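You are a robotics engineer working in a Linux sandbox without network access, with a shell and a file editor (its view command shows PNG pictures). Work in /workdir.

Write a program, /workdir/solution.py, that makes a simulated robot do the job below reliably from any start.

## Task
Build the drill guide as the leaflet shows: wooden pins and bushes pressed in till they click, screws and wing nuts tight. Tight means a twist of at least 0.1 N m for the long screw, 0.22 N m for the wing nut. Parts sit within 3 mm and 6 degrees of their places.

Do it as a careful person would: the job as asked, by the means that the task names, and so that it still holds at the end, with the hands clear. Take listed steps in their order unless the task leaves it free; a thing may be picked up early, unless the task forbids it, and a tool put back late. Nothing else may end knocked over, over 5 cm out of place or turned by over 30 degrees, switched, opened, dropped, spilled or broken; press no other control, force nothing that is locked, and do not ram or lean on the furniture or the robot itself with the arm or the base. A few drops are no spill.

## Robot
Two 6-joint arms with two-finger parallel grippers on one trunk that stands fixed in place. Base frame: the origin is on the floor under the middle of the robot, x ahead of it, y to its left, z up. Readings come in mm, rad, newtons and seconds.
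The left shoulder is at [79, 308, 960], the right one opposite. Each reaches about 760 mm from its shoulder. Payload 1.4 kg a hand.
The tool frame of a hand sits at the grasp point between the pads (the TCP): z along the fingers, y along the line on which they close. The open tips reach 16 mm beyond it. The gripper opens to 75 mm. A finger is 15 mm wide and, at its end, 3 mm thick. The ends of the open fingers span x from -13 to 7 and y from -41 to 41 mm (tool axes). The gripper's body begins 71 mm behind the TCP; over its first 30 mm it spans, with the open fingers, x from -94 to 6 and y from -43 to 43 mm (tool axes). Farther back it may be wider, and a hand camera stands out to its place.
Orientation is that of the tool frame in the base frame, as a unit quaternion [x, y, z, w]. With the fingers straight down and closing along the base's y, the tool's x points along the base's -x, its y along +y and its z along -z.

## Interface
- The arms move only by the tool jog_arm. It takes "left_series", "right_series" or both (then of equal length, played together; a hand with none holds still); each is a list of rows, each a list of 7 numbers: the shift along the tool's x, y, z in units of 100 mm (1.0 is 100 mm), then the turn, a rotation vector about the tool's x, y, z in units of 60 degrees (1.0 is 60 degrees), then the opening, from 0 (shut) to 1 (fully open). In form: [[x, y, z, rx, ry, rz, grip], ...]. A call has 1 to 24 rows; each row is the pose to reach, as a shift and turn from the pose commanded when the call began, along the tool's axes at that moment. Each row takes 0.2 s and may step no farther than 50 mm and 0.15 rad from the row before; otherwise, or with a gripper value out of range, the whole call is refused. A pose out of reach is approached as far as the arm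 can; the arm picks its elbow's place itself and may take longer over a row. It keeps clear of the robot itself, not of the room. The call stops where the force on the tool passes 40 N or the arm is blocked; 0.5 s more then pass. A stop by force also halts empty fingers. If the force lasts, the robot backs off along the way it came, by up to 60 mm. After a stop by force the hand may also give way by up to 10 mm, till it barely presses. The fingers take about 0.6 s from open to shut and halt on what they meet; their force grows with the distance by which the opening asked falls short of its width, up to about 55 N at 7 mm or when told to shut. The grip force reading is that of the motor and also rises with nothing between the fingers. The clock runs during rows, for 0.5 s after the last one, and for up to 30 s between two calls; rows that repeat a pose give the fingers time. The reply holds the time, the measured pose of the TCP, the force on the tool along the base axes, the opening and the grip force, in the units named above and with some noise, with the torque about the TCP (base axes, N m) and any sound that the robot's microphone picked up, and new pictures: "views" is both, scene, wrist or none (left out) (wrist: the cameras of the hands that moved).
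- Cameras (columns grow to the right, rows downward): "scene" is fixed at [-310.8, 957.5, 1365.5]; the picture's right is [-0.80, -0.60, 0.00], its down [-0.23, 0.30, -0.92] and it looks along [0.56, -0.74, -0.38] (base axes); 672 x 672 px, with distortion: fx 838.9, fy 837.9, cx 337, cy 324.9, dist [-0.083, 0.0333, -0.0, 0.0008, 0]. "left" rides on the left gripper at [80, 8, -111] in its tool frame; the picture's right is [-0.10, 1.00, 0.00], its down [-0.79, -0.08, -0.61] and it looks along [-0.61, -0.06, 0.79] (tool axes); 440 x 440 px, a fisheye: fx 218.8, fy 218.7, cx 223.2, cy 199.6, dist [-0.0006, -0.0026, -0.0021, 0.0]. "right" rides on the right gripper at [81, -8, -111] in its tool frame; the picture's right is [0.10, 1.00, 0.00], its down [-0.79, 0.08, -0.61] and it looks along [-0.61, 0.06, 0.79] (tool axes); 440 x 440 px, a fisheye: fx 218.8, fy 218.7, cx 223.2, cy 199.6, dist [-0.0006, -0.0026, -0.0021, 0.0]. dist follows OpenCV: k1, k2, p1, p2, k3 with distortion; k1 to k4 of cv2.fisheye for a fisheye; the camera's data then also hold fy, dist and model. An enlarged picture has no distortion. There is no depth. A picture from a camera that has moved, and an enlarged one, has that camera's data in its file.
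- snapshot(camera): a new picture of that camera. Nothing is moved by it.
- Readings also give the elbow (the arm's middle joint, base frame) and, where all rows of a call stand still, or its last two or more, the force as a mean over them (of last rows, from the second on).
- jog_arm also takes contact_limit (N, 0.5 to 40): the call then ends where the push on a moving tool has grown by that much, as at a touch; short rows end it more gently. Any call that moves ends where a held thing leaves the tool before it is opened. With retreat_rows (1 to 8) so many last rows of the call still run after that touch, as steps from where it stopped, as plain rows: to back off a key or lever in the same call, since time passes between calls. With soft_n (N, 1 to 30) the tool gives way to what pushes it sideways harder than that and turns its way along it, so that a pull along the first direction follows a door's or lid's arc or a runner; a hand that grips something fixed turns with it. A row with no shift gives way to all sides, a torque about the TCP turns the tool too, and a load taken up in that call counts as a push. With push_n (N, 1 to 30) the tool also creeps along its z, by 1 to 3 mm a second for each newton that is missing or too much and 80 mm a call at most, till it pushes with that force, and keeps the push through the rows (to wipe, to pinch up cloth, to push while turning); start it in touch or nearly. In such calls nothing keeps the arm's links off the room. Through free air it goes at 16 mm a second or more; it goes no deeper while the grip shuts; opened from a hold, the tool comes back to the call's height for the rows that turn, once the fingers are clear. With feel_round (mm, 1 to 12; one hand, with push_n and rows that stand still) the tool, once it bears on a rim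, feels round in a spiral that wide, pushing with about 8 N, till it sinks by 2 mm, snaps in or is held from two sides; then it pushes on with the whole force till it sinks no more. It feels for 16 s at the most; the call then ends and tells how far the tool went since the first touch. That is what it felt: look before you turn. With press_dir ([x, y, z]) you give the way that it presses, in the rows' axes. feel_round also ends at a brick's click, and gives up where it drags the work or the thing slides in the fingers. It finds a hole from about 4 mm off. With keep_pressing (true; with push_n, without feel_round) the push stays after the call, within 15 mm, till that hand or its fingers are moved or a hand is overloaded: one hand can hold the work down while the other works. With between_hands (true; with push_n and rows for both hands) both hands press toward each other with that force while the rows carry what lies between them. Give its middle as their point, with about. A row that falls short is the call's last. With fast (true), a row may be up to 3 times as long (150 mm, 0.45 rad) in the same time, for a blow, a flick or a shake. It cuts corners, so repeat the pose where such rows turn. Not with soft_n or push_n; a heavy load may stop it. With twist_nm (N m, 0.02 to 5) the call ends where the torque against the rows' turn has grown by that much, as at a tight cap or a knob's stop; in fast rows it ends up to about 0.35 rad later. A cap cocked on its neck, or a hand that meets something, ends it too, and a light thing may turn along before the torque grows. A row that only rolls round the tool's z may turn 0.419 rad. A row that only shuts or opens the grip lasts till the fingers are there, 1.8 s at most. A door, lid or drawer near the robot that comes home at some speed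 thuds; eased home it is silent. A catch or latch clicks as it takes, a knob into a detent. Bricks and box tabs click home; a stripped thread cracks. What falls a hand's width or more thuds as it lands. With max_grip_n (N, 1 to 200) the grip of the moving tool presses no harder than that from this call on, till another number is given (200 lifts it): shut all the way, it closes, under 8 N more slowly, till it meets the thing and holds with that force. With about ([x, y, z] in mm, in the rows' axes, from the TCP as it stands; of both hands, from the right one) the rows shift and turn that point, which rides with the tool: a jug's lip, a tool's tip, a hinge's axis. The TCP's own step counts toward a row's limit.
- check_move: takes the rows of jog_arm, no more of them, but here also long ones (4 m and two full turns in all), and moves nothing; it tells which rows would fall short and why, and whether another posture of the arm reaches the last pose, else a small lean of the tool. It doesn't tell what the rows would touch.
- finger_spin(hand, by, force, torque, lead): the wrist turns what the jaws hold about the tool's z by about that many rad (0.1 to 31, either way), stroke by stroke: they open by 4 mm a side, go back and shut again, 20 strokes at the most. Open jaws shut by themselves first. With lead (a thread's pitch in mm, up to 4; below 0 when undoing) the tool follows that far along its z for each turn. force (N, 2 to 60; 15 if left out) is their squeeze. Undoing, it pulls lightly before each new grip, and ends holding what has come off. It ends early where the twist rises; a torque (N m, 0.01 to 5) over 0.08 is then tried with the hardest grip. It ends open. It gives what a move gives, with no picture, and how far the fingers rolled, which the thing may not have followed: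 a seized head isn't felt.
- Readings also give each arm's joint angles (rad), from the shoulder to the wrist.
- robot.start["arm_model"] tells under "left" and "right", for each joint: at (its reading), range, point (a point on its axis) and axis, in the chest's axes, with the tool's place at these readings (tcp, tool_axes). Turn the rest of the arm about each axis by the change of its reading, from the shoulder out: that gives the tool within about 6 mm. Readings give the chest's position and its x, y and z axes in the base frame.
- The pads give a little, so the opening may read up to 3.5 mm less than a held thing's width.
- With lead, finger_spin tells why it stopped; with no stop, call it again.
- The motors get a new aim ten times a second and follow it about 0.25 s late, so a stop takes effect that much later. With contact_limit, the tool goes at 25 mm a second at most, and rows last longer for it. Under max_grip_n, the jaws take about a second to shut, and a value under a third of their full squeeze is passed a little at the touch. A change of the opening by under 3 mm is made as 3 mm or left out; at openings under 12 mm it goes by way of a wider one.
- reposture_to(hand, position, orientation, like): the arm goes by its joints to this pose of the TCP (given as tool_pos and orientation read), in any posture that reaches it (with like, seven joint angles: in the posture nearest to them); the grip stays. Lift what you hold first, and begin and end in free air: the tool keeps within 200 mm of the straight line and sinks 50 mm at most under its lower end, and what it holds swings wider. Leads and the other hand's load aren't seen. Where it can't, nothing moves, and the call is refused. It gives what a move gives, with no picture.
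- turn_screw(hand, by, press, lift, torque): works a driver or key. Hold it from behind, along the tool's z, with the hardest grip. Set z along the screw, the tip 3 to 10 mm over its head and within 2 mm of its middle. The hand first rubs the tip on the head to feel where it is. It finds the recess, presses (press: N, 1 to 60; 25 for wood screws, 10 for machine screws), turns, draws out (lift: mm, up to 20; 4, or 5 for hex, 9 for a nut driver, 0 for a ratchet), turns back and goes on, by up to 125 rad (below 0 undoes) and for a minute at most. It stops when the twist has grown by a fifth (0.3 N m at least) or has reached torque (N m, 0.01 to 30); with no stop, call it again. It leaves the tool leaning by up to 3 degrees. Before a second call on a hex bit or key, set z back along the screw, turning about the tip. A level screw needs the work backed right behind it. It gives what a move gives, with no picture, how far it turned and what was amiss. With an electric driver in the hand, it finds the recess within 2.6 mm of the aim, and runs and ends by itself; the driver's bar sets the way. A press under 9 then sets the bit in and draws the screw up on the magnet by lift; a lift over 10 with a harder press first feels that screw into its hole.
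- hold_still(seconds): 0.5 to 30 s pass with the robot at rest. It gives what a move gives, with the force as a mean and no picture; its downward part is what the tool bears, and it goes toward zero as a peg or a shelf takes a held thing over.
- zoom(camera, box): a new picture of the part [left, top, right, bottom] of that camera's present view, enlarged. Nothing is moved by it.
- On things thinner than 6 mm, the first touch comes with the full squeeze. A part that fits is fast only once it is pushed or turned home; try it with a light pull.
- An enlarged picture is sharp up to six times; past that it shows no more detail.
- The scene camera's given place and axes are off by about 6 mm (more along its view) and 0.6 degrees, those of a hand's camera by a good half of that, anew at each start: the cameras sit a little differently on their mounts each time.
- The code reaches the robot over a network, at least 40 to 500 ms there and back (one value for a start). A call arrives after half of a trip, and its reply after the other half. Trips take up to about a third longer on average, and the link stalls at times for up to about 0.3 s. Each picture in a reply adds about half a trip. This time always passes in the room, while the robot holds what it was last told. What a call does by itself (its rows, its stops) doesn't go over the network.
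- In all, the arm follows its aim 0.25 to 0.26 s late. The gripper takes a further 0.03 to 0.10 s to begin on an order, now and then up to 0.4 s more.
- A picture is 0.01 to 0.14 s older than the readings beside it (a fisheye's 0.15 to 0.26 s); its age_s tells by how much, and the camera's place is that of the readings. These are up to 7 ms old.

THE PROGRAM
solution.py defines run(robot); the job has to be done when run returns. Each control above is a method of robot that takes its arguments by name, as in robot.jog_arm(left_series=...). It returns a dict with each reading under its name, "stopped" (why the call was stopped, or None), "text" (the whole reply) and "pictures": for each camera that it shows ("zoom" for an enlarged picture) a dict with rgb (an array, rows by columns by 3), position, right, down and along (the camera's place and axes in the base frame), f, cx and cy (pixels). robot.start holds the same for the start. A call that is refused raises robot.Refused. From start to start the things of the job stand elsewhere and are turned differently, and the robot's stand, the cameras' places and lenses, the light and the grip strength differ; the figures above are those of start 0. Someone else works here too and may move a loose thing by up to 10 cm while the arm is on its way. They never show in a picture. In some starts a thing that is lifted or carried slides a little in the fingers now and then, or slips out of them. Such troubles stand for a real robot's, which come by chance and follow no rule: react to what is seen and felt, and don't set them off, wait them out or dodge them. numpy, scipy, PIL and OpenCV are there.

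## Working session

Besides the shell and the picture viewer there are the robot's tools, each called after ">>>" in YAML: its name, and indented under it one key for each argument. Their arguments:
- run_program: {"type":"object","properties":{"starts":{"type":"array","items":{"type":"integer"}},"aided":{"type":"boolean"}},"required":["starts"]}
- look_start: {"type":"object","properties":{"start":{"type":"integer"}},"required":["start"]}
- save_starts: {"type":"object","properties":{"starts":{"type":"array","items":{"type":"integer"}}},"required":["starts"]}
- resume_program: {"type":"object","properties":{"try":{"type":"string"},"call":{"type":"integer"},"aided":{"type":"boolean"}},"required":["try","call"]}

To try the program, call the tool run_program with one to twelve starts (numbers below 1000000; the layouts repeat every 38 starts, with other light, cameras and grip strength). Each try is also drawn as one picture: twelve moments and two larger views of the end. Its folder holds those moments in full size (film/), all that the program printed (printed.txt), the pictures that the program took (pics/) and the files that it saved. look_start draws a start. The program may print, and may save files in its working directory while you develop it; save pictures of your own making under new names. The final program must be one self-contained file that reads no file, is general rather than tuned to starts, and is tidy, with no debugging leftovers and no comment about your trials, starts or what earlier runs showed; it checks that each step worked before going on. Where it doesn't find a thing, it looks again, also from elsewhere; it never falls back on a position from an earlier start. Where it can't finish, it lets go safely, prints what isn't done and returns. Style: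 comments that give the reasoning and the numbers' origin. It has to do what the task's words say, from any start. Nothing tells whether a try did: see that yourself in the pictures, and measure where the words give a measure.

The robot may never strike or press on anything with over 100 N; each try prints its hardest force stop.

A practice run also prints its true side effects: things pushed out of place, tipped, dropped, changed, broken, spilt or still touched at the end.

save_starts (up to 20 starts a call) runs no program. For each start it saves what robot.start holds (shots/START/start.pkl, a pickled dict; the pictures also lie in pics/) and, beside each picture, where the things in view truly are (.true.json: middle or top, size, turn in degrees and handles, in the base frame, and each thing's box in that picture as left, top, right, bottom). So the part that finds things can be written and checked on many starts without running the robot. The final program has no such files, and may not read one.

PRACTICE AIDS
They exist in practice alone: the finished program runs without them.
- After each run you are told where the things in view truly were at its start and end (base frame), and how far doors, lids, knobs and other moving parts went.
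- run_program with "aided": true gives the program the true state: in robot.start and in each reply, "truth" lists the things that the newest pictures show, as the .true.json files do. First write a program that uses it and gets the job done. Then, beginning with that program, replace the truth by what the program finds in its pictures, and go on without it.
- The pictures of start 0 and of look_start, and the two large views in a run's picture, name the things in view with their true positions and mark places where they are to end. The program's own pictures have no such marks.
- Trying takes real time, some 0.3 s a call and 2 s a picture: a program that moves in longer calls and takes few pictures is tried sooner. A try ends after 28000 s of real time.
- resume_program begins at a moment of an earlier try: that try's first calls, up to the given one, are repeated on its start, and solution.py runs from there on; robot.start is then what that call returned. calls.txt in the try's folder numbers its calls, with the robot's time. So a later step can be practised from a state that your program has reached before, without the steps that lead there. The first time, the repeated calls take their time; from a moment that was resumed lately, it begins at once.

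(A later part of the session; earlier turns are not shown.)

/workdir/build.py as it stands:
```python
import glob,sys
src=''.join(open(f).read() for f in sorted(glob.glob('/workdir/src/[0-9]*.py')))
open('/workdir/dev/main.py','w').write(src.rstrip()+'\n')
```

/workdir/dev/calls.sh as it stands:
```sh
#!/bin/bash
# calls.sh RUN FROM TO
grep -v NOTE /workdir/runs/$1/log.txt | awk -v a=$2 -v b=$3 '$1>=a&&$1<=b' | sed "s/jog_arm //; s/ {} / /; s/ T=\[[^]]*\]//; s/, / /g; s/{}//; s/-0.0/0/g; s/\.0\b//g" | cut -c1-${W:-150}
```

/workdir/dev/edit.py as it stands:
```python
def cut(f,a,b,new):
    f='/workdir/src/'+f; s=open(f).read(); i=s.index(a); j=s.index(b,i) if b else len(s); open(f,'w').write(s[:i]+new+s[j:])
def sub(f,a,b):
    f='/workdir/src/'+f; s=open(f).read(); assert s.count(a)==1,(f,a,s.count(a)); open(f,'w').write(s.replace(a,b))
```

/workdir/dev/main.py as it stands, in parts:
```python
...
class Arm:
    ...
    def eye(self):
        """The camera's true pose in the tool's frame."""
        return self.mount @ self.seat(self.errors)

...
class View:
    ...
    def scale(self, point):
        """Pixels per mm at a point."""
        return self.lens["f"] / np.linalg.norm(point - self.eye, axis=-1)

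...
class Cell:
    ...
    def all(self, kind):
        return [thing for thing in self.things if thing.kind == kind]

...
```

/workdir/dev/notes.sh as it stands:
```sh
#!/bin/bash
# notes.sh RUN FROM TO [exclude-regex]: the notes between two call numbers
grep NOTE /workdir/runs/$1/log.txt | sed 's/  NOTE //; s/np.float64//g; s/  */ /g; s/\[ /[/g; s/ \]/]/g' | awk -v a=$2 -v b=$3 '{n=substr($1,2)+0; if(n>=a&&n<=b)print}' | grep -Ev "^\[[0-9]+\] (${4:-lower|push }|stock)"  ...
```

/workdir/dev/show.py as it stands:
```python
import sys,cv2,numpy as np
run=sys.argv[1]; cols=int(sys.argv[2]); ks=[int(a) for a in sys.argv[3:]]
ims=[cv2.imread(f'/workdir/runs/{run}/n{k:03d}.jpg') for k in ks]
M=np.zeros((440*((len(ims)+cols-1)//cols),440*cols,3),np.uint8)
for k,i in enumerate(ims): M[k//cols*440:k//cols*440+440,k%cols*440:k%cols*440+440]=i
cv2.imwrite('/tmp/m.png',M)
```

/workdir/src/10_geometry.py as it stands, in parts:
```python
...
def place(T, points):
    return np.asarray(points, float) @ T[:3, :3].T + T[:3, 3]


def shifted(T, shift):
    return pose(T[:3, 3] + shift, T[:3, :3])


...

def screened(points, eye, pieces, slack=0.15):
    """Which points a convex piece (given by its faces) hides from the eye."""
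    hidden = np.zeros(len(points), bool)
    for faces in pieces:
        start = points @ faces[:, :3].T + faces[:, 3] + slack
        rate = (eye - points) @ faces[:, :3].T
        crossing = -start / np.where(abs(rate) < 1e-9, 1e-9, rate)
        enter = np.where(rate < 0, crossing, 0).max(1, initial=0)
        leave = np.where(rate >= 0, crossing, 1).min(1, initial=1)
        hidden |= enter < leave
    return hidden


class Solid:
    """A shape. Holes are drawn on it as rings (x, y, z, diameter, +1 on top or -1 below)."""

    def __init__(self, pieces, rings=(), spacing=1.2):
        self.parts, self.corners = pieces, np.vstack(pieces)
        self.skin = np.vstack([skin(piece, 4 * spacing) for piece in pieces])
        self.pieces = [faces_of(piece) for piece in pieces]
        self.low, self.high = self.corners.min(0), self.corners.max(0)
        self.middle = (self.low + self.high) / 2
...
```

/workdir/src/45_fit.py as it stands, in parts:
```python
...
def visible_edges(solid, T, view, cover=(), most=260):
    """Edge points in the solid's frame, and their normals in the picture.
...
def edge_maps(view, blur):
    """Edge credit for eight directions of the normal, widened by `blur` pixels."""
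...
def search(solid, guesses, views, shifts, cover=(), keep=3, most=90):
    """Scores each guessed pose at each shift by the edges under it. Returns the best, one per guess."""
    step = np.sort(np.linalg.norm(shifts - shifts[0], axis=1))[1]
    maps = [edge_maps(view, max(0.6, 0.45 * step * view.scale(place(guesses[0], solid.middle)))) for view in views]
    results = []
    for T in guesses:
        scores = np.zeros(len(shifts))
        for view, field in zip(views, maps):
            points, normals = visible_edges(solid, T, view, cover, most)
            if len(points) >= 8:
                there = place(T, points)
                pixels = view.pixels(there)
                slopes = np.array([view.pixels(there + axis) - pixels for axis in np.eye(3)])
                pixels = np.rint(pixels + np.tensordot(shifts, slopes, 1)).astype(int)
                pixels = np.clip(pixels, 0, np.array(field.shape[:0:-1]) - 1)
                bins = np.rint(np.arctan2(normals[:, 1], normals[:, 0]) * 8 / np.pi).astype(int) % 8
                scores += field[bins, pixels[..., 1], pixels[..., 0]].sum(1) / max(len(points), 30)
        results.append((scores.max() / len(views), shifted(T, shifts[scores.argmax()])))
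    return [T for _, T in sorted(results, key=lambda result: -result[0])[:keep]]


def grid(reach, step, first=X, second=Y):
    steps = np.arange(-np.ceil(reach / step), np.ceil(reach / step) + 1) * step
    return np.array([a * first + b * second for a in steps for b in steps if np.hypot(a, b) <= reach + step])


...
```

```bash
cd /workdir && ls -la runs/014_start0/*.pk; sed -n 60,183p src/40_views.py; sed -n 1,94p src/60_parts.py
```

```text
-rw-r--r-- 1 agent agent 15450329 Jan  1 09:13 runs/014_start0/cal.pk
-rw-r--r-- 1 agent agent 11682392 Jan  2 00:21 runs/014_start0/cal3.pk
-rw-r--r-- 1 agent agent  1321894 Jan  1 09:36 runs/014_start0/found.pk
-rw-r--r-- 1 agent agent  1351806 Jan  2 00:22 runs/014_start0/found3.pk
-rw-r--r-- 1 agent agent 15449582 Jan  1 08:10 runs/014_start0/survey.pk
    def on_plane(self, pixels, z):
        rays = self.rays(pixels)
        return self.eye + rays * ((z - self.eye[2]) / np.minimum(rays[:, 2], -1e-3))[:, None]

    def scale(self, point):
        """Pixels per mm at a point."""
        return self.lens["f"] / np.linalg.norm(point - self.eye, axis=-1)

    def shows(self, points, margin=1.0, border=4):
        """Which points lie in the picture and are not behind the hand itself (mm of margin)."""
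        pixels = self.pixels(points)
        seen = ((pixels > border) & (pixels < np.array(self.rgb.shape[1::-1]) - 1 - border)).all(1)
        seen &= unit(points - self.eye) @ self.pose[:3, 2] > 0.5  # the fisheye's rim is black
        if margin is not None:
            back = inverse(self.tool)
            seen[seen] = ~screened(place(back, points[seen]), place(back, self.eye), self.hand, -margin)
        return seen


def dark_spots(view):
    """Pixels of round dark spots: peaks of the smaller curvature of the brightness."""
    brightness = np.log(view.rgb.max(2).astype(np.float32) + 15)
    best = 0
    for size in (1.2, 1.8, 2.6, 3.8, 5.5):
        smooth = cv2.GaussianBlur(brightness, (0, 0), size)
        xx, yy, xy = (cv2.Sobel(smooth, -1, dx, dy) / 4 for dx, dy in ((2, 0), (0, 2), (1, 1)))
        best = np.maximum(best, size ** 2 * ((xx + yy) / 2 - np.hypot((xx - yy) / 2, xy)))
    rows, columns = np.nonzero((best == cv2.dilate(best, np.ones((5, 5)))) & (best > 0.06))
    return np.c_[columns, rows].astype(float)


def find_pattern(view, spots, holes, z, least, yaw_limit=np.pi, stretch=0.15):
    """Looks for a pattern of holes on a level top at height z, before the camera is trusted.

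    Pairs of spots are tried as pairs of holes; the best trials are then fitted with a
    homography's affine part, which takes up a few degrees of camera error. Returns the
    pattern's pose, the holes that were matched and their pixels, or None.
    """
    points = view.on_plane(spots, z)
    keep = (np.linalg.norm(points - view.eye, axis=1) < 2.0 * (view.eye[2] - z)) & view.shows(points, 4)
    spots, found = spots[keep], points[keep, :2] @ (1, 1j)
    model = holes[:, :2] @ (1, 1j)
    trials = []
    for i, j in itertools.combinations(range(len(model)), 2):
        if 60 < abs(model[j] - model[i]) < 170:
            ratio = (found[None] - found[:, None]) / (model[j] - model[i])
            a, b = np.nonzero((abs(abs(ratio) - 1) < stretch) & (abs(np.angle(ratio)) <= yaw_limit))
            trials += list(found[a, None] + ratio[a, b, None] * (model - model[i]))
    if not trials:
        return None
    trials = np.array(trials)
    misses = np.array([abs(column[:, None] - found).min(1) for column in trials.T])
    best = None
    terms = np.c_[np.ones(len(model)), model, 0.02 * model.conj()]
    for guess in trials[np.argsort(-np.exp(-(misses / 4) ** 2).sum(0))[:12]]:
        for limit in (6, 4, 3):
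            distance = abs(guess[:, None] - found)
            nearest, matched = distance.argmin(1), distance.min(1) < limit
            if matched.sum() < least:
                break
            answer = np.linalg.lstsq(np.vstack([terms[matched], [0, 0, 0.1]]),
                                     np.r_[found[nearest[matched]], 0], rcond=None)[0]
            guess = terms @ answer
        else:
            score = np.exp(-(distance.min(1) / 3) ** 2).sum()
            if best is None or score > best[0]:
                T = flat_pose(answer[0].real, answer[0].imag, z - holes[0, 2], np.angle(answer[1]))
                best = score, T, holes[matched, :3], spots[nearest[matched]]
    return best and best[1:]


PLAN_X, PLAN_Y = np.arange(300, 680.0), np.arange(-575, 460.0)  # a plan has one cell per mm


def plan_view(view, z):
    """The picture redrawn from above on the level z, and how finely (px per mm) it shows each cell.

    Colours are logarithms relative to the mat's, which takes out exposure and colour cast.
    """
    coarse = block(PLAN_X[2::5], PLAN_Y[2::5], (z,))
    shape = len(PLAN_X) // 5, len(PLAN_Y) // 5

    def fine(values):
        return cv2.resize(values.reshape(*shape, -1).astype(np.float32), (len(PLAN_Y), len(PLAN_X)))

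    colour = np.log(cv2.remap(view.rgb, fine(view.pixels(coarse)), None, cv2.INTER_CUBIC) + np.float32(8))
    detail = fine(view.scale(coarse) * unit(view.eye - coarse)[:, 2]) * (fine(view.shows(coarse, 3)) > 0.99)
    mat = (detail > 0.3) & (PLAN_X[:, None] > MAT_X[0]) & (PLAN_Y > MAT_Y[0]) & (PLAN_Y < MAT_Y[1])
    samples = colour[mat][::7]
    if len(samples) < 500:
        return colour, 0 * detail
    # Wood and paint are all redder than the mat, which is the greenest thing in view.
    green = samples @ (-0.75, 1, -0.25)
    return colour - np.median(samples[green > np.percentile(green, 65)], 0).astype(np.float32), detail


def distance_plan(pieces):
    """For each cell of a plan, how far (mm) it is from lying under one of the convex pieces."""
    mask = np.zeros((len(PLAN_X), len(PLAN_Y)), np.uint8)
    for corners in pieces:
        cells = np.rint(corners[:, 1::-1] - (PLAN_Y[0], PLAN_X[0])).astype(np.int32)
        cv2.fillConvexPoly(mask, cv2.convexHull(cells), 1)
    return cv2.distanceTransform(1 - mask, cv2.DIST_L2, 5)


def read_plan(plan, points):
    cells = np.clip(np.rint(points[..., :2] - (PLAN_X[0], PLAN_Y[0])), 0, np.subtract(plan.shape, 1)).astype(int)
    return plan[cells[..., 0], cells[..., 1]]


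def mosaic(views, z, known=()):
    """One plan from many pictures, each cell from those that show it best.

    The known pieces are left out. Returns the plan and which of its cells are seen at all.
    """
    total, weights = 0, 1e-9
    for view in views:
        colour, detail = plan_view(view, z)
        stretch = [(view.eye[2] - z) / np.clip(view.eye[2] - corners[:, 2:], 30, view.eye[2] - z) for corners in known]
        detail = detail * (distance_plan([view.eye + (corners - view.eye) * s for corners, s in zip(known, stretch)]) > 3)
        total, weights = total + colour * detail[..., None] ** 6, weights + detail ** 6
    return total / weights[..., None], weights > 0.3 ** 6


# ======================================================================================
# Finding the loose parts
# ======================================================================================

# The tilts (degrees from upright) at which each kind can rest: on an end, on its side,
# on head and tip, or leaning on something.
TILTS = {
    "blue bush": (0, 25, 48, 72, 90, 180), "red bush": (0, 25, 48, 72, 90, 180),
    "index pin": (0, 30, 55, 75, 90, 180), "screw": (86, 70, 100), "pin": (90, 0),
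    "wing nut": (90, 0, 60, 115), "stop block": (0,), "washer": (0, 30, 55, 75), "fence": (0,), "plate": (0,),
}
PAINTED = {"blue bush", "red bush", "index pin", "stop block"}
ROUND = {"blue bush", "red bush", "index pin", "screw", "pin", "washer"}


def floor_at(cell, points, *without):
    """The height of what lies under each point: table, mat, or a slab lying on the mat."""
    on_mat = (points[:, 0] > MAT_X[0]) & (points[:, 1] > MAT_Y[0]) & (points[:, 1] < MAT_Y[1])
    height = np.where(on_mat, MAT, TABLE)
    for thing in cell.things:
        if thing.kind in ("board", "fence", "plate") and thing not in without:
            corners = thing.solid.parts[0]
            local = place(inverse(thing.pose), points)
            top = thing.pose[2, 3] + corners[:, 2].max()
            above = (abs(local[:, :2]) < corners[:, :2].max(0)).all(1) & (points[:, 2] > top - 6)
            height = np.where(above, np.maximum(height, top), height)
    return height


def let_down(cell, kind, T, *without):
    """A part's pose moved straight up or down till it touches what it lies on."""
    for x, y, z in WASHER_PLACES:
        if kind == "washer" and np.hypot(T[0, 3] - x, T[1, 3] - y) < 14 and abs(T[2, 2]) > 0.95:
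            return shifted(T, Z * (z - T[2, 3]))
    floor = floor_at(cell, place(T, SOLIDS[kind].middle[None]), *without)[0]
    return shifted(T, Z * (floor - place(T, SOLIDS[kind].corners)[:, 2].min()))


def resting(cell, kind, middle, tilt, yaw, *without, roll=0):
    """A part rolled about its z axis, tilted about its y axis, turned (degrees), and let down at a place."""
    axes = Rotation.from_euler("ZYZ", (yaw, tilt, roll), degrees=True).as_matrix()
    return let_down(cell, kind, pose(middle, axes) @ pose(-SOLIDS[kind].middle), *without)


def rest_poses(cell, kind, middle, *without):
    """All the ways in which a part may rest about a place."""
    step = {"screw": 5, "stop block": 6}.get(kind, 15)
    poses = []
    for tilt in TILTS[kind]:
        level = tilt % 180 == 0
        yaws = [0] if level and kind in ROUND else range(0, 180 if level else 360, step)
        rolls = (0, -18, 18) if (kind, tilt) == ("wing nut", 90) else (0,)  # it rolls till a wing touches
        poses += [resting(cell, kind, middle, tilt, yaw, *without, roll=roll) for yaw in yaws for roll in rolls]
    return poses


def tilt_of(T):
    return np.degrees(np.arccos(np.clip(T[2, 2], -1, 1)))


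def resting_freedom(kind, T, rays):
    """How a resting part's pose is uncertain. Along the rays it may move to make up for its size."""
    turns = [] if kind in ROUND else [0.15 * Z]
    if 10 < tilt_of(T) < 170:
        tipping = unit(np.cross(Z, T[:3, 2]))
        turns = [0.15 * Z, 0.1 * tipping] if kind in ROUND else [0.15 * Z, 0.01 * tipping, 0.03 * T[:3, 2]]
    return freedom((4 * X, 4 * Y, *rays), turns)


def neighbours(cell, thing, middle, reach=70):
    """What may hide a part at this place, for `cover`."""
    near = [other for other in cell.things if other is not thing
            and np.linalg.norm(other.middle - middle) < other.solid.radius + reach]
    return [(other.solid, other.pose) for other in near] + [(RACK_SHAPES, np.eye(4))]


def painted(kind, logs, glare=0.0):
    """Where colours (logarithms of red, green and blue) are those of a kind's paint or wood."""
    red, green, blue = np.moveaxis(logs, -1, 0)
    return {"blue bush": np.minimum(blue - red - 0.45, blue - green - 0.15),
            "index pin": np.minimum(green - blue - 0.65, 0.4 - red + green),
            "pin": np.minimum(red - blue - 0.25, green)}.get(kind, red - green - 0.55) > -glare


def sureness(kind, T, support, views, cover):
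    """0 to 1: the support of a pose, less where little of the part shows or its colour is missing."""
    solid, shares, colours = SOLIDS[kind], [], []
    for view in views:
        edges = solid.edges(place(inverse(T), view.eye))[0]
        shares.append(len(visible_edges(solid, T, view, cover, len(edges) + 1)[0]) / len(edges))
        if kind in PAINTED:
            head = solid.parts[-1]
            points = place(T, np.vstack([head.mean(0) + (head - head.mean(0)) * (s, s, 0.9) for s in (0.55, 0.85)]))
            seen = view.shows(points) & ~screened(place(inverse(T), points), place(inverse(T), view.eye), solid.pieces[:-1])
```

```bash
cd /workdir && cat > /tmp/e5.py <<'EOF'
import sys; sys.path.insert(0,'/workdir/dev')
from edit import *
cut('10_geometry.py','def screened','class Solid','''def screened(points, eye, pieces, slack=0.15):
    """Which points a convex piece (given by its faces) hides from the eye.

    The way from such a point to the eye has come in by all back faces before it leaves by a front one.
    """
    hidden, points = np.zeros(len(points), bool), np.vstack([points.T, np.ones(len(points))])
    for faces in pieces:
        end = faces[:, :3] @ eye + faces[:, 3] + slack
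        front = faces[end > 0] @ points + slack
        behind = np.nonzero((front < 0).all(0))[0]
        if len(behind):
            front, back = front[:, behind], np.maximum(faces[end <= 0] @ points[:, behind] + slack, 1e-9)
            enter = (back / (back - end[end <= 0, None])).max(0, initial=0)
            hidden[behind[enter < (front / (front - end[end > 0, None])).min(0, initial=1)]] = True
    return hidden


''')
cut('45_fit.py','''    maps = [edge_maps(view, max(0.6''','def grid','''    scores = np.zeros((len(guesses), len(shifts)))
    for view in views:
        maps = edge_maps(view, max(0.6, 0.45 * step * view.scale(place(guesses[0], solid.middle))))
        for T, score in zip(guesses, scores):
            points, normals = visible_edges(solid, T, view, cover, most)
            if len(points) >= 8:
                there = place(T, points)
                pixels = view.pixels(there)
                slopes = np.array([view.pixels(there + axis) - pixels for axis in np.eye(3)])
                pixels = np.rint(pixels + np.tensordot(shifts, slopes, 1)).astype(int)
                pixels = np.clip(pixels, 0, np.array(maps.shape[:0:-1]) - 1)
                bins = np.rint(np.arctan2(normals[:, 1], normals[:, 0]) * 8 / np.pi).astype(int) % 8
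                score += maps[bins, pixels[..., 1], pixels[..., 0]].sum(1) / max(len(points), 30)
    return [shifted(guesses[i], shifts[scores[i].argmax()]) for i in np.argsort(-scores.max(1), kind="stable")[:keep]]


''')
EOF
python /tmp/e5.py; python build.py; OMP_NUM_THREADS=1 python dev/prof.py 0 2>&1 | cut -c1-400; dev/notes.sh 073_start3 86 560 "lower|push |in hand|work" | cut -c1-140 | head -120
```

```text
import peak 110 MB now 99 cpu 1.9
{'cell': <class 'main.Cell'>, 'views': <class 'list'>, 'fingers': <class 'list'>, 'truth': <class 'list'>, 'n': <class 'int'>}
load peak 114 MB now 114 cpu 1.9
[] calibrated 0.41 [3.9 2.7 1.5] [ 0.6 -0.4 -1.9]
calibrate peak 206 MB now 206 cpu 12.8
stop block peak 207 MB now 207 cpu 15.5
blue bush peak 207 MB now 207 cpu 22.2
red bush peak 207 MB now 207 cpu 28.8
index pin peak 207 MB now 207 cpu 30.3
wing nut peak 220 MB now 201 cpu 34.6
screw peak 243 MB now 221 cpu 40.8
[('plate', 385, -113, 748, 0), ('board', 570, -113, 768, 0), ('fence', 455, -112, 752, 0), ('pin', 525, 246, 764, 0), ('pin', 525, 288, 764, 0), ('washe', 475, -362, 753, 0), ('washe', 475, -422, 753, 0), ('stop ', 357, -312, 752, 0), ('stop ', 572, -483, 752, 0), ('blue ', 352, 36, 753, 0), ('blue ', 454, 331, 753, 0), ('blue ', 599, 211, 753, 0), ('blue ', 340, 180, 753, 0), ('red b', 500, 321, 
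[86] calibrated 0.48 [1.4 -97.4 0.1] [9.4 -100.4 -2.6]
[88] look red bush 0.79 [-3.1 0.4 -0.7] 0.00 #0
[90] look red bush 0.79 [1.5 -0.7 0.] 0.00 #1
[103] grip 16.50 18 [-1.5 -0.3 -0.4] [-0.8 -0.2 0.4]
[116] look red bush 0.75 [1.4 0.7 -0.] 0.00 #3
[118] look wing nut 0.79 [-0.4 0.9 0.] 89.88 #4
[124] grip 9.20 11.50 [-0.6 -0. 1.3] [-0.2 -0.4 -0.4]
[139] look wing nut 0.82 [-0.8 1.5 -0.] 90.90 #6
[144] look board 0.68 [-0.1 -0.7 0.3] 0.00 #7
[150] pulled [-30.5 -0.7 0.] [2. 1.1 -2.7] 7.00 [3.1, 0.1, -2.1]
[154] look board 0.73 [-0.4 0.9 0.4] 0.00 #8
[159] look board 0.68 [-0.7 -0. -0.7] 0.00 #9
[165] pulled [-18.5 -1.1 -0.] [2. -0. -2.4] 7.00 [5.5, 0.4, -0.7]
[169] look board 0.75 [0.2 -1. -0.1] 0.00 #10
[171] look plate 0.86 [-1.2 0.7 0.3] 0.00 #11
[178] grip 49.60 50 [-0.3 0.2 -0.1] [0.3 -0. 0.6]
[191] look plate 0.84 [-0.1 0.6 -0.1] 0.14 #13
[194] look red bush 0.83 [-0.2 -0.4 0.] 0.05 #14
[200] grip 16.50 18 [0.7 -1.2 0.5] [-1.2 0.2 0.5]
[211] look red bush 0.78 [3.9 1.1 0.] 0.06 #16
[213] look fence 0.85 [-0.8 1.1 -0.4] 0.00 #17
[221] grip 29.40 30 [0.2 0. 0.2] [-0.1 -0.2 0.3]
[234] look fence 0.93 [0.2 1.2 0.1] 0.21 #19
[237] look board 0.85 [1.2 -1. -0.4] 0.00 #20
[243] pulled [-59.5 -2.4 0.] [3. -3.1 -0.9] 7.00 [3.4, -1.9, -1.2]
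[247] look board 0.84 [-0.1 0.9 0.1] 0.00 #21
[251] look board 0.70 [-2.2 -0.9 0.3] 0.00 #22
[257] pulled [-85.6 5. -0.] [1.3 7.5 -2.8] 7.00 [-3.3, 4.9, 0.1]
[261] look board 0.69 [2.5 0. 0.4] 0.00 #23
[264] look board 0.83 [-1. 0.4 -0.2] 0.00 #24
[270] pulled [-42.1 -11.7 -0.] [0.5 0.8 -0.1] 7.00 [0.4, 0.6, -0.2]
[274] look board 0.81 [0.4 1.1 0.3] 0.00 #25
[274] plan pin [525. 246. 764.] 0 [(0.1, 'l', 21, True)]
[277] look pin 0.46 [1.2 -2.1 0.] 0.00 #26
[284] grip 8.70 10 [-0.6 0.9 0.2] [-0.4 -0.7 0.6]
[294] felt -0.19 3.40
[304] hop [-0.2 0. -3.7] 2.98 [0. 0. 0.] [0.4 -0.3 -0.]
[309] pushed [-2.4 0.3 -11.3] 7.80 #31
[313] high pin 0.91 [0.3 -0.1 4.4] #33
[315] high pin 0.90 [0.3 -0.5 4.3] #35
[329] pressed #36
[332] high pin 0.88 [0.2 -0.6 3.1] #38
[332] TROUBLE the pin is not home
[334] high pin 0.84 [0.3 -0.4 4.1] #40
[336] high pin 0.90 [0.2 -0.7 3.8] #42
[350] HEARD snap
[351] pressed #43
[354] high pin 0.90 [0.4 -0.8 -0.2] #45
[354] DONE 0 pin t=754 cpu=116
[354] plan pin [525. 288. 764.] 0 [(0.4, 'l', 27, True)]
[357] look pin 0.52 [-0.1 2. 0.] 0.00 #46
[367] grip 8.70 10 [-0.4 0.1 0.9] [-0. -0. -0.]
[377] felt 0.22 2.50
[387] hop [-0.7 -0.5 -5.1] 4.29 [0. 0. 0.] [0.4 -0.3 -0.]
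[392] pushed [-3.6 1.4 -12.8] 9.04 #51
[396] high pin 0.92 [0.2 -0.3 3.4] #53
[401] high pin 0.94 [0.5 0. 4.] #55
[414] HEARD snap
[415] pressed #56
[418] high pin 0.85 [0.2 0.4 3.4] #58
[418] DONE 1 pin t=876 cpu=117
[418] plan fence [329.7 -114.5 752.6] 0 [(0.0, 'r', 15, True)]
[420] look fence 0.89 [-0.2 0.2 -0.1] 0.21 #59
[427] grip 29.40 30 [0.6 0.6 0.3] [-0.9 -1. 0.4]
[444] hop [-1.3 -0.6 -33.1] 32.46 [0. 0. 0.] [0.4 0.3 -0.]
[445] pushed [-1.3 -0.6 -33.1] 32.46 #62
[449] high fence 0.88 [-0.3 0. -0.4] #64
[449] DONE 2 fence t=933 cpu=118
[449] plan plate [418.2 -111. 769.5] 0 [(0.3, 'r', 15, True)]
[452] look plate 0.85 [-2.3 -1.2 -0.2] 0.14 #65
[462] grip 49.60 50 [-0.6 -0.5 0.6] [0.5 0.2 0.2]
[478] hop [-0.6 -0.3 -13.2] 11.73 [0. 0. 0.] [0.4 0.3 -0.]
[480] pushed [-0.5 -0.6 -14.2] 11.75 #68
[484] high plate 0.67 [-0.4 0.1 1.3] #70
[484] DONE 3 plate t=995 cpu=119
[484] plan screw [448.9 136.1 748.1] 81 [(56.1, 'l', -9, True), (24.7, 'l', 15, False)]
[488] look screw 0.65 [-0.2 -0.1 -1.5] 85.45 #71
[494] grip 3.10 6 [-0.2 -0. 0.2] [0.2 -0.5 0.5]
[505] plan screw [421.3 -15.3 767.8] 86 [(7.6, 'r', 54, True)]
[510] look screw 0.83 [-4.6 -5.7 0.3] 84.89 #73
[519] grip 0.00 6 [-0.2 0.2 0.4] [-5.1 -0.7 0.3]
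[521] plan screw [416.7 -21. 768.] 85 [(8.7, 'r', 51, True), (26.1, 'l', 15, False)]
[523] look screw 0.76 [-4.3 1.8 0.1] 84.63 #74
[530] grip 3.10 6 [-0. -0.1 -0.4] [-4. -0.7 0.6]
[543] felt -7.89 2.50
[543] TROUBLE the screw touches sooner than it could as it was taken
[544] TROUBLE no free way for the right hand
[545] TROUBLE no free way for the right hand
[546] TROUBLE no free way for the right hand
[547] TROUBLE no free way for the right hand
[547] FAILED 4 screw
[548] TROUBLE no free way for the right hand
[549] TROUBLE no free way for the right hand
[550] TROUBLE no free way for the right hand
[551] TROUBLE no free way for the right hand
[552] TROUBLE no free way for the right hand
[552] FAILED 5 screw
[553] TROUBLE no free way for the right hand
[554] TROUBLE no free way for the right hand
[555] TROUBLE no free way for the right hand
[556] TROUBLE no free way for the right hand
[557] TROUBLE no free way for the right hand
[557] FAILED 6 blue bush
[558] TROUBLE no free way for the right hand
[559] TROUBLE no free way for the right hand
[560] TROUBLE no free way for the right hand
```

```bash
cd /workdir && dev/notes.sh 073_start3 484 545 "push " | cut -c1-140; dev/calls.sh 073_start3 530 548; python dev/show.py 073_start3 3 72 73 74 75 76
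```

```text
[484] work plate 0.77 [-0.3 -1.8 0.] -0.21 #69
[484] high plate 0.67 [-0.4 0.1 1.3] #70
[484] DONE 3 plate t=995 cpu=119
[484] plan screw [448.9 136.1 748.1] 81 [(56.1, 'l', -9, True), (24.7, 'l', 15, False)]
[488] look screw 0.65 [-0.2 -0.1 -1.5] 85.45 #71
[490] lower [-0.5 -0.1 -6.3] 0.00
[491] lower [-0.4 0.3 -4.4] 1.15
[492] lower [0.3 0.4 -1.3] 0.00
[493] lower [-0.2 -0.1 0.1] 0.20
[494] grip 3.10 6 [-0.2 -0. 0.2] [0.2 -0.5 0.5]
[497] in hand screw 0.49 [-2.1 -3.3 -2.] [-0.2 -1.1 0.] #72
[498] lower [0.2 -0.1 -7.1] 0.00
[499] lower [0.1 0. -4.2] 0.50
[500] lower [-0.9 0.3 -1.2] 0.50
[501] lower [-0.8 0. 1.8] -0.40
[502] lower [-0.8 0.4 2.4] 2.80
[505] plan screw [421.3 -15.3 767.8] 86 [(7.6, 'r', 54, True)]
[510] look screw 0.83 [-4.6 -5.7 0.3] 84.89 #73
[516] lower [-0.1 -0.7 -5.] 0.00
[517] lower [-0.4 -0.3 -2.3] 0.30
[518] lower [-0.1 -0.5 0.1] 0.00
[519] grip 0.00 6 [-0.2 0.2 0.4] [-5.1 -0.7 0.3]
[521] plan screw [416.7 -21. 768.] 85 [(8.7, 'r', 51, True), (26.1, 'l', 15, False)]
[523] look screw 0.76 [-4.3 1.8 0.1] 84.63 #74
[527] lower [-0. 0.2 -5.3] 0.00
[528] lower [-0.3 -0.2 -2.9] 0.05
[529] lower [0.1 0.3 -0.3] 0.30
[530] grip 3.10 6 [-0. -0.1 -0.4] [-4. -0.7 0.6]
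[535] in hand screw 0.70 [0. -3.7 6.6] [0.6 -8.4 0.1] #75
[535] work screw 0.90 [0.4 0.7 0.] -0.47 #76
[537] lower [-0.5 -0.1 -9.8] 0.00
[538] lower [-0.6 0.3 -8.9] 0.55
[539] lower [-0.6 -0.8 -8.9] 1.10
[540] lower [-0.6 -2.1 -8.9] 1.00
[541] lower [-0.5 -1.3 -8.5] 0.70
[542] lower [-1. -1.1 -8.3] 1.00
[543] lower [0.3 -2.4 -7.3] 2.50
[543] felt -7.89 2.50
[543] TROUBLE the screw touches sooner than it could as it was taken
[544] TROUBLE no free way for the right hand
[545] TROUBLE no free way for the right hand
530 r n=3 [0 0 0 0 0 0 0] -> t=1104.6 p=[403.7 82.9 794.8] F=[-0.1 0 1.2] w=3.1/58.8 {"right joints allow a turn about the tool's z of": [2.094 -1.92]
531 r n=10 [-31 0 -18.4 -0.1 -1.1 -0.4 0] -> t=1107.7 p=[402.1 80.9 820] F=[0.2 -1.4 -1.6] w=3.1/59.4 {"right joints allow a turn about the tool's z o
532 r n=24 [-42.4 -37.8 5.6 4.2 24.6 77.3 0] -> t=1113.7 p=[449.6 86.7 858.2] F=[-3.1 -1.1 -1.4] w=3.1/59.5 {"right joints allow a turn about the tool
533 r n=18 [-60.3 -14 -5.5 11.6 10.2 63 0] -> t=1118.4 p=[503.6 56.1 854.6] F=[1.6 0.8 0.3] w=3.1/59.3 {"right joints allow a turn about the tool's z 
534 snapshot r
535 zoom r
536 r n=6 [-9.6 0.7 12.8 0.6 8.3 0.3 0] -> t=1122.5 p=[505.9 56.6 839.3] F=[-0.5 0.2 0.9] w=3.1/59.3 {"right joints allow a turn about the tool's z of
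537 r n=3 [-1.2 0 -1.2 0 -0.1 0.2 0] -> t=1124.2 p=[506.9 54.8 838.9] F=[4 1.6 0.8] w=3.1/59 {"right joints allow a turn about the tool's z of": [0.17
538 r n=2 [-2.1 -0.4 2.2 0.1 0 0 0] -> t=1125.6 p=[507 54.3 838] F=[-14 -3 1.9] w=3.1/59 {"right joints allow a turn about the tool's z of": [0.175 -0
539 r n=2 [-1.8 -0.4 2.4 0.1 0 0 0] -> t=1127.1 p=[507 55.4 838] F=[-4.5 -0.9 3] w=3.1/58.7 {"right joints allow a turn about the tool's z of": [0.175
540 r n=2 [-2.3 -0.6 1.9 0.1 0 0.1 0] -> t=1128.6 p=[506.9 56.7 838] F=[2.7 0.7 2.9] w=3.1/58.8 {"right joints allow a turn about the tool's z of": [0
541 r n=2 [-3 -0.8 1.2 0.2 0 0.3 0] -> t=1130.1 p=[506.8 55.8 837.6] F=[-4.2 -0.9 2.6] w=3.1/59.4 {"right joints allow a turn about the tool's z of": 
542 r n=2 [-2.6 -0.6 1.6 0.1 0 0.2 0] -> t=1131.5 p=[507.3 55.6 837.4] F=[2.6 0.8 2.9] w=3.1/58.8 {"right joints allow a turn about the tool's z of": 
543 r n=2 [-2.5 -0.9 1.8 0.2 0 0.2 0] -> t=1133 p=[505.9 56.8 836.4] F=[-5.4 -2 4.4] w=3.1/58.6 {"right joints allow a turn about the tool's z of": [0
544 r n=11 [43.3 3 -36.3 -1.1 2.7 -1.6 0] -> t=1136.3 p=[504.1 56.9 868.9] F=[4.6 1.9 -0.9] w=3.1/59.5 {"right joints allow a turn about the tool's z 
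545 r n=11 [23.9 -0.8 -22.2 0.4 0.2 0.4 0] -> t=1141.9 p=[502.3 56 898.2] F=[1 0.2 -0.9] w=3.1/59 {"right joints allow a turn about the tool's z of": 
546 r n=11 [20.9 -1.4 -20.6 0.3 0 0.4 0] -> t=1147.6 p=[501 55.4 932] F=[-2.5 -1 -0.9] w=3.1/59 {"right joints allow a turn about the tool's z of": [0
547 r n=8 [15.7 -1.1 -15.3 0 -0.1 0 0] -> t=1152.8 p=[499.7 54.6 957.6] F=[-4.4 -1.6 -0.7] w=3.1/59.2 {"right joints allow a turn about the tool's z o
548 r n=3 [3.8 -1.3 -4.1 -0.3 0 -0.3 0] -> t=1156.8 p=[498.5 54.3 956.8] F=[3.8 1.5 -0.1] w=3.1/58.9 {"right joints allow a turn about the tool's z of
```

View /tmp/m.png

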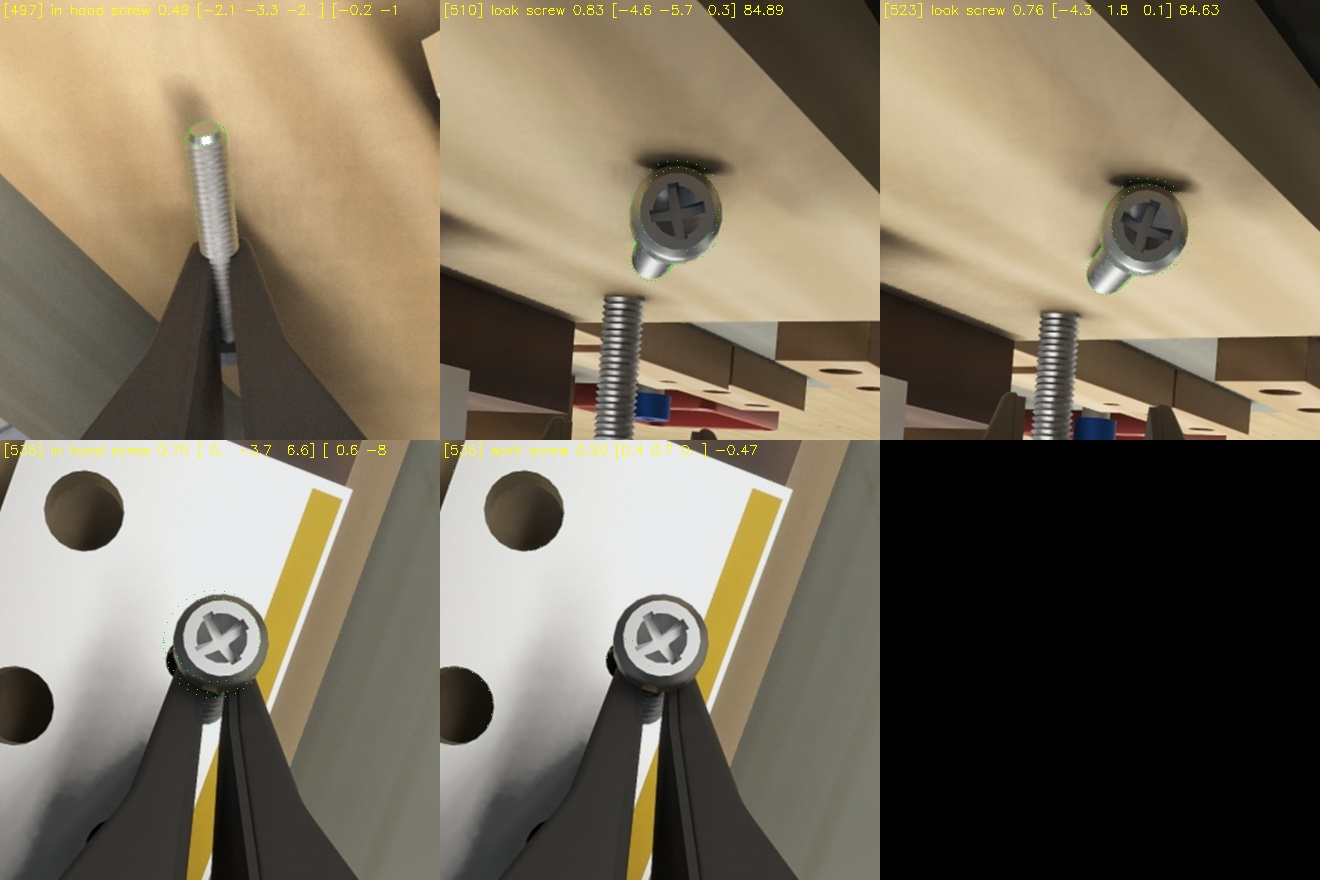

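```bash
cd /workdir && python dev/stats.py 072 | cut -c1-220; for s in 0 2 4 5 14 17; do echo "== $s"; dev/notes.sh 072_start$s 0 9999 "lower|push " | awk '/DONE 3 /{on=1} /DONE 5 /{print; exit} on' | grep -E "plan|grip|felt|hop|TROUBLE|DONE|in hand" | awk '/in hand/{if(!f)print; f=1; next} /grip/{f=0} {print}' | sed 's/in hand screw/ih/; s/plan screw//' | cut -c1-100 | awk '/hop/{printf " h%s,%s,%s",$3,$4,$NF; next}{printf "\n%s",$0}'; echo; done | grep -v "^$" | cut -c1-260
```

```text
pin hops/part [2, 1, 7, 2, 2, 2, 3, 1, 3, 1] 
   time [437, 100, 653, 146, 157, 229, 108, 70, 491, 51] 
   felt 0:0.4 0:-0.3 14:0.5 14:0.2 14:-0.7 17:0.2 17:1.4 2:0.3 2:-11.6 4:0.2 4:-0.3 5:-0.5 5:-0.3
   miss at failed [ 1.3 -0.5] [2.5 2. ] at good [-0.1 -0. ] [0.4 0.5]
fence hops/part [1, 1, 1, 1] 
   time [44, 44, 58, 50] 
   felt 
   miss at failed   at good [-0.3 -0.1] [0.1 0.3]
plate hops/part [1, 1, 1] 
   time [40, 41, 48] 
   felt 
   miss at failed   at good [-0.4 -0.3] [0.5 0.5]
screw hops/part [13, 7, 4, 2, 25, 2] 
   time [756, 455, 438, 361, 770, 551] 
   felt 0:2.3 0:2.4 0:3.2 0:4.0 0:3.5 14:2.9 14:3.1 4:3.4 4:2.3 4:5.1 4:2.7 4:4.3 4:4.0
   miss at failed [ 0.9 -0.3] [0.5 0.8] at good [-0.1 -0.3] [0.5 0.6]
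bush hops/part [1, 2, 2, 13, 1, 3, 7, 1, 1, 2, 1, 1, 2, 1, 2, 2, 1, 4, 1, 2, 1] 
   time [95, 104, 180, 434, 67, 185, 187, 145, 130, 99, 61, 296, 100, 290, 84, 101, 86, 98, 112, 101, 144] 
   felt 0:-2.0 0:-1.2 0:2.6 0:-0.6 0:-0.3 0:-2.7 0:-2.0 0:2.4 0:-2.0 0:3.1 14:-0.9 14:2.6 14:-0.6 14:-1.3 14:-3.5 14:2.6 14:0.2 4:-2.8 4:2.2 4:-1.3 4:-1.5 4:3.6 4:-1.4 4:3.5
   miss at failed [ 0.8 -0.5] [0.6 0.8] at good [ 0.  -0.1] [0.4 0.5]
stop block hops/part [1, 13, 3, 2, 7] 
   time [47, 214, 80, 67, 140] 
   felt 0:0.5 0:0.6 0:0.4 0:0.9 14:-0.6 14:0.2 4:1.2 4:1.7 4:1.3 4:1.2 4:1.4 4:1.3 4:-10.7 4:-2.2 4:-1.8 4:-10.9 4:-2.5 4:1.9 4:-1.9 4:-1.3 4:-10.9 4:-2.2 4:-1.6
   miss at failed [1.  0.1] [0.6 0.4] at good [0. 0.] [0.6 0.4]
washer hops/part [2, 2, 2] 
   time [65, 78, 64] 
   felt 0:-1.0 0:-0.6 14:-2.1
   miss at failed [1.  0.2] [0.6 0.3] at good [-0.3  0.1] [0.1 0.2]
wing nut hops/part [1, 1] 
   time [349, 344] 
   felt 0:0.2 0:0.7
   miss at failed [0.5 0.2] [0.  0.1] at good  
index pin hops/part [1] 
   time [53] 
   felt 0:1.1
   miss at failed   at good [ 0.8 -0.2] [0. 0.]
[171, 157, 192, 160, 145, 161]
== 0
[449] DONE 3 plate t=792 cpu=91
[449]  [328.5 218.7 747.3] 83 [(7.3, 'r', 39, True)]
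[452]  [326.3 217.7 747.5] 90 [(11.8, 'r', 42, True), (24.7, 'l', 15, False)]
[460] grip 3.10 6 [-0.3 -0.2 -0.6] [-0.5 1.1 0.6]
[465] ih 0.86 [1.3 -0.4 -3.7] [-1. -1.1 0.1] #59
[472] TROUBLE the screw has slipped out of the fingers
[491]  [557.5 -98.1 751.1] 72 [(9.2, 'l', 33, True), (26.2, 'r', -3, False)]
[496] TROUBLE the screw is not where it was seen
[509]  [559.1 -97.2 750.7] 73 [(9.4, 'l', 33, True), (26.0, 'r', -3, False)]
[514] TROUBLE the screw is not where it was seen
[527]  [560.2 -95.5 746.8] 85 [(27.2, 'r', 3, False)]
[539] grip 3.10 6 [1. 0.7 3.3] [-1.5 -0.4 -0.]
[542] ih 0.79 [0. -0.2 -1.6] [-0.4 -0.8 -0.] #67
[550]  [429.8 -40.5 767.9] 86 [(6.6, 'r', 63, True)]
[553]  [422.7 -46.1 768.1] 86 [(6.5, 'r', 54, True)]
[559] grip 3.40 6 [0.9 0.3 0.1] [-0.9 0.3 0.4]
[565] ih 0.95 [-0.5 0.6 0.] [-0.7 1.1 0.1] #70
[572] felt 2.33 2.30 h[0.7,0.7,0.58 h[0.4,-0.6,0.00 h[0.6,0.4,0.03 h[1.5,0.7,-0.01 h[0.3,0.7,-0.03 h[0.9,0.5,-0.06
[629] felt 2.35 3.00 h[0.7,0.6,0.18 h[0.,0.6,-0.18 h[0.8,0.8,0.23 h[0.5,0.3,-0.05 h[1.4,0.2,-0.03 h[0.3,0.,-0.07
[679] TROUBLE the screw does not go in
[690]  [430.4 -37.7 769.] 90 [(8.1, 'r', 57, True), (24.6, 'l', 15, False)]
[697] grip 3.10 6 [0. 0.2 -0.] [-0.8 0.2 0.7]
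[702] ih 0.96 [-0.1 -0.3 -0.5] [-0.6 -0.6 -0.2] #100
[711] felt 3.17 3.00 h[-0.7,0.2,15.64
[817] DONE 4 screw t=1548 cpu=155
[817]  [395.9 324.9 746.8] 85 [(12.9, 'r', 57, True), (25.2, 'l', 9, False)]
[820]  [396.5 325.3 746.6] 85 [(13.6, 'r', 57, True), (25.2, 'l', 9, False)]
[822]  [397. 325.7 746.6] 85 [(25.2, 'l', 9, False)]
[834] grip 3.10 6 [0.2 -0.2 2.3] [-0.6 0.3 0.]
[838] ih 0.55 [2.8 -2.3 -3.8] [0.8 -4.7 -0.] #114
[849]  [427.7 -14.3 768.] 86 [(7.1, 'r', 54, True)]
[861] grip 3.40 6 [0.2 0.9 0.] [-0.4 -0.3 -0.2]
[866] ih 0.94 [0.3 -0.3 -3.9] [-0.5 -0.4 -0.1] #116
[874] felt 4.02 3.60 h[1.,0.3,-0.04 h[1.4,0.2,0.08 h[1.,-0.1,0.28 h[1.5,0.2,0.02 h[1.6,0.2,0.26 h[0.7,1.1,0.12
[934] felt 3.49 2.70 h[0.6,-0.7,15.54
[1030] DONE 5 screw t=2003 cpu=167
== 2
== 4
[247] DONE 3 plate t=421 cpu=89
[247]  [407.1 49.9 750.] 97 [(8.4, 'r', 54, True), (24.4, 'r', 21, False)]
[250]  [404.2 48.5 746.7] 85 [(7.4, 'l', 48, True)]
[261] grip 3.10 6 [0.2 0.1 0.2] [0. 0.1 0.1]
[266] ih 0.92 [-0.7 -0.3 -2.2] [0.6 0.2 0.2] #34
[275] felt 3.42 3.40 h[0.5,-0.5,0.18 h[1.5,-0.7,0.05 h[1.5,-1.2,0.33 h[1.2,-0.2,-0.06 h[0.5,-0.9,0.41 h[1.3,-1.2,0.37
[337] felt 2.30 3.60 h[1.1,-0.7,-0.62 h[0.2,-0.8,-0.19 h[0.9,-0.5,0.20 h[0.8,-0.6,0.49 h[1.3,-1.4,0.49 h[0.5,-1.,-0.01
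[389] TROUBLE the screw does not go in
[399]  [403.2 49.2 746.5] 86 [(8.0, 'l', 48, True), (22.9, 'l', 15, False)]
[409] grip 3.20 6 [-0.2 0.1 0.1] [-0.9 0.6 0.5]
[414] ih 0.90 [-1.4 -0.1 -1.9] [-0.2 -0.6 -0.] #64
[425] felt 5.09 3.00 h[1.7,-0.3,-1.10 h[-0.2,-2.2,-1.69 h[1.2,-0.3,-1.62 h[0.6,-1.9,-1.51 h[0.,-0.9,-1.81 h[1.,-1.1,-1.09
[482] felt 2.71 2.50 h[1.5,-1.4,-0.71 h[1.4,-0.9,-0.74 h[1.,-0.5,0.13 h[0.5,-0.8,0.12 h[1.4,-0.6,0.07 h[1.5,-1.1,-0.15
[535] TROUBLE the screw does not go in
[545]  [340.2 320.2 750.2] 98 [(26.2, 'l', 3, False)]
[548]  [340. 321.8 751.1] 101 [(60.3, 'l', -27, True), (25.0, 'l', -9, False)]
[550]  [340.1 319.7 747.2] 89 [(38.5, 'l', -27, True), (25.4, 'l', -9, False)]
[557] grip 3.20 6 [-0.1 -0.3 0.3] [0.3 -0.4 0.5]
[561] ih 0.53 [-1.8 -1. 0.6] [-0.1 0.3 0.] #96
[569]  [439.8 -77.9 746.4] 86 [(7.1, 'r', 54, True)]
[579] grip 3.20 6 [1.1 -0.2 0.2] [-2.3 -0. 0.7]
[584] ih 0.96 [0.2 -0.4 -3.4] [0.2 0. 0.] #98
[592] felt 4.26 2.60 h[0.1,-0.5,16.19
[645] TROUBLE the screw is not home
[721] DONE 4 screw t=1191 cpu=147
[721]  [400.1 50.8 746.5] 86 [(34.7, 'l', -27, True), (21.9, 'l', 15, False)]
[732] grip 3.10 6 [0.3 -0.3 0.4] [-0.3 0.2 -0.]
[735] ih 0.67 [0.7 -0.7 0.8] [0.3 -0.5 0.] #116
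[742]  [440.9 -103. 746.4] 86 [(8.5, 'r', 45, True)]
[754] grip 3.20 6 [0.5 -0.3 0.6] [0.4 0.5 0.3]
[759] ih 0.96 [0. -0.1 -4.1] [-0. -0.1 -0.] #118
[767] felt 4.02 2.60 h[1.,1.6,-0.04 h[-0.,-1.2,16.67
[887] TROUBLE the screw is not home
[939] DONE 5 screw t=1742 cpu=158
== 5
== 14
[682] DONE 3 plate t=1041 cpu=104
[725]  [465.7 122.8 746.4] 86 [(13.4, 'l', 33, True), (25.7, 'l', 15, False)]
[728]  [471.7 125.7 746.9] 85 [(25.7, 'l', 15, False)]
[730]  [465.4 124.2 746.4] 86 [(14.3, 'r', 33, True), (25.8, 'l', 15, False)]
[745] grip 9.50 11 [-0.8 -0.5 -0.6] [2.2 0.4 1.8]
[750] ih 0.95 [-0.7 -0.2 -3.4] [0.7 -1.6 0.2] #106
[758] felt 2.87 2.50 h[0.3,0.2,-0.67 h[0.5,1.,-0.31 h[0.8,0.1,-0.13 h[0.,0.5,15.40
[876] DONE 4 screw t=1479 cpu=114
[876]  [596.7 106.3 747.7] 82 [(27.7, 'l', 39, False)]
[891] grip 3.10 6 [0.5 -0.2 1.1] [-1.2 0.5 -0.4]
[895] ih 0.90 [2.7 -2.6 -1.7] [0.6 -1.1 -0.] #124
[903]  [377.2 -39.1 767.3] 86 [(6.9, 'r', 54, True)]
[915] grip 3.10 6 [-0.1 0.2 0.2] [0.4 -0.6 0.2]
[920] ih 0.96 [-0.1 0.2 -3.] [-0.5 -0.1 -0.1] #126
[927] felt 3.15 2.30 h[1.3,0.1,-0.25 h[-0.8,-0.3,16.03
[1035] DONE 5 screw t=1840 cpu=119
== 17
```

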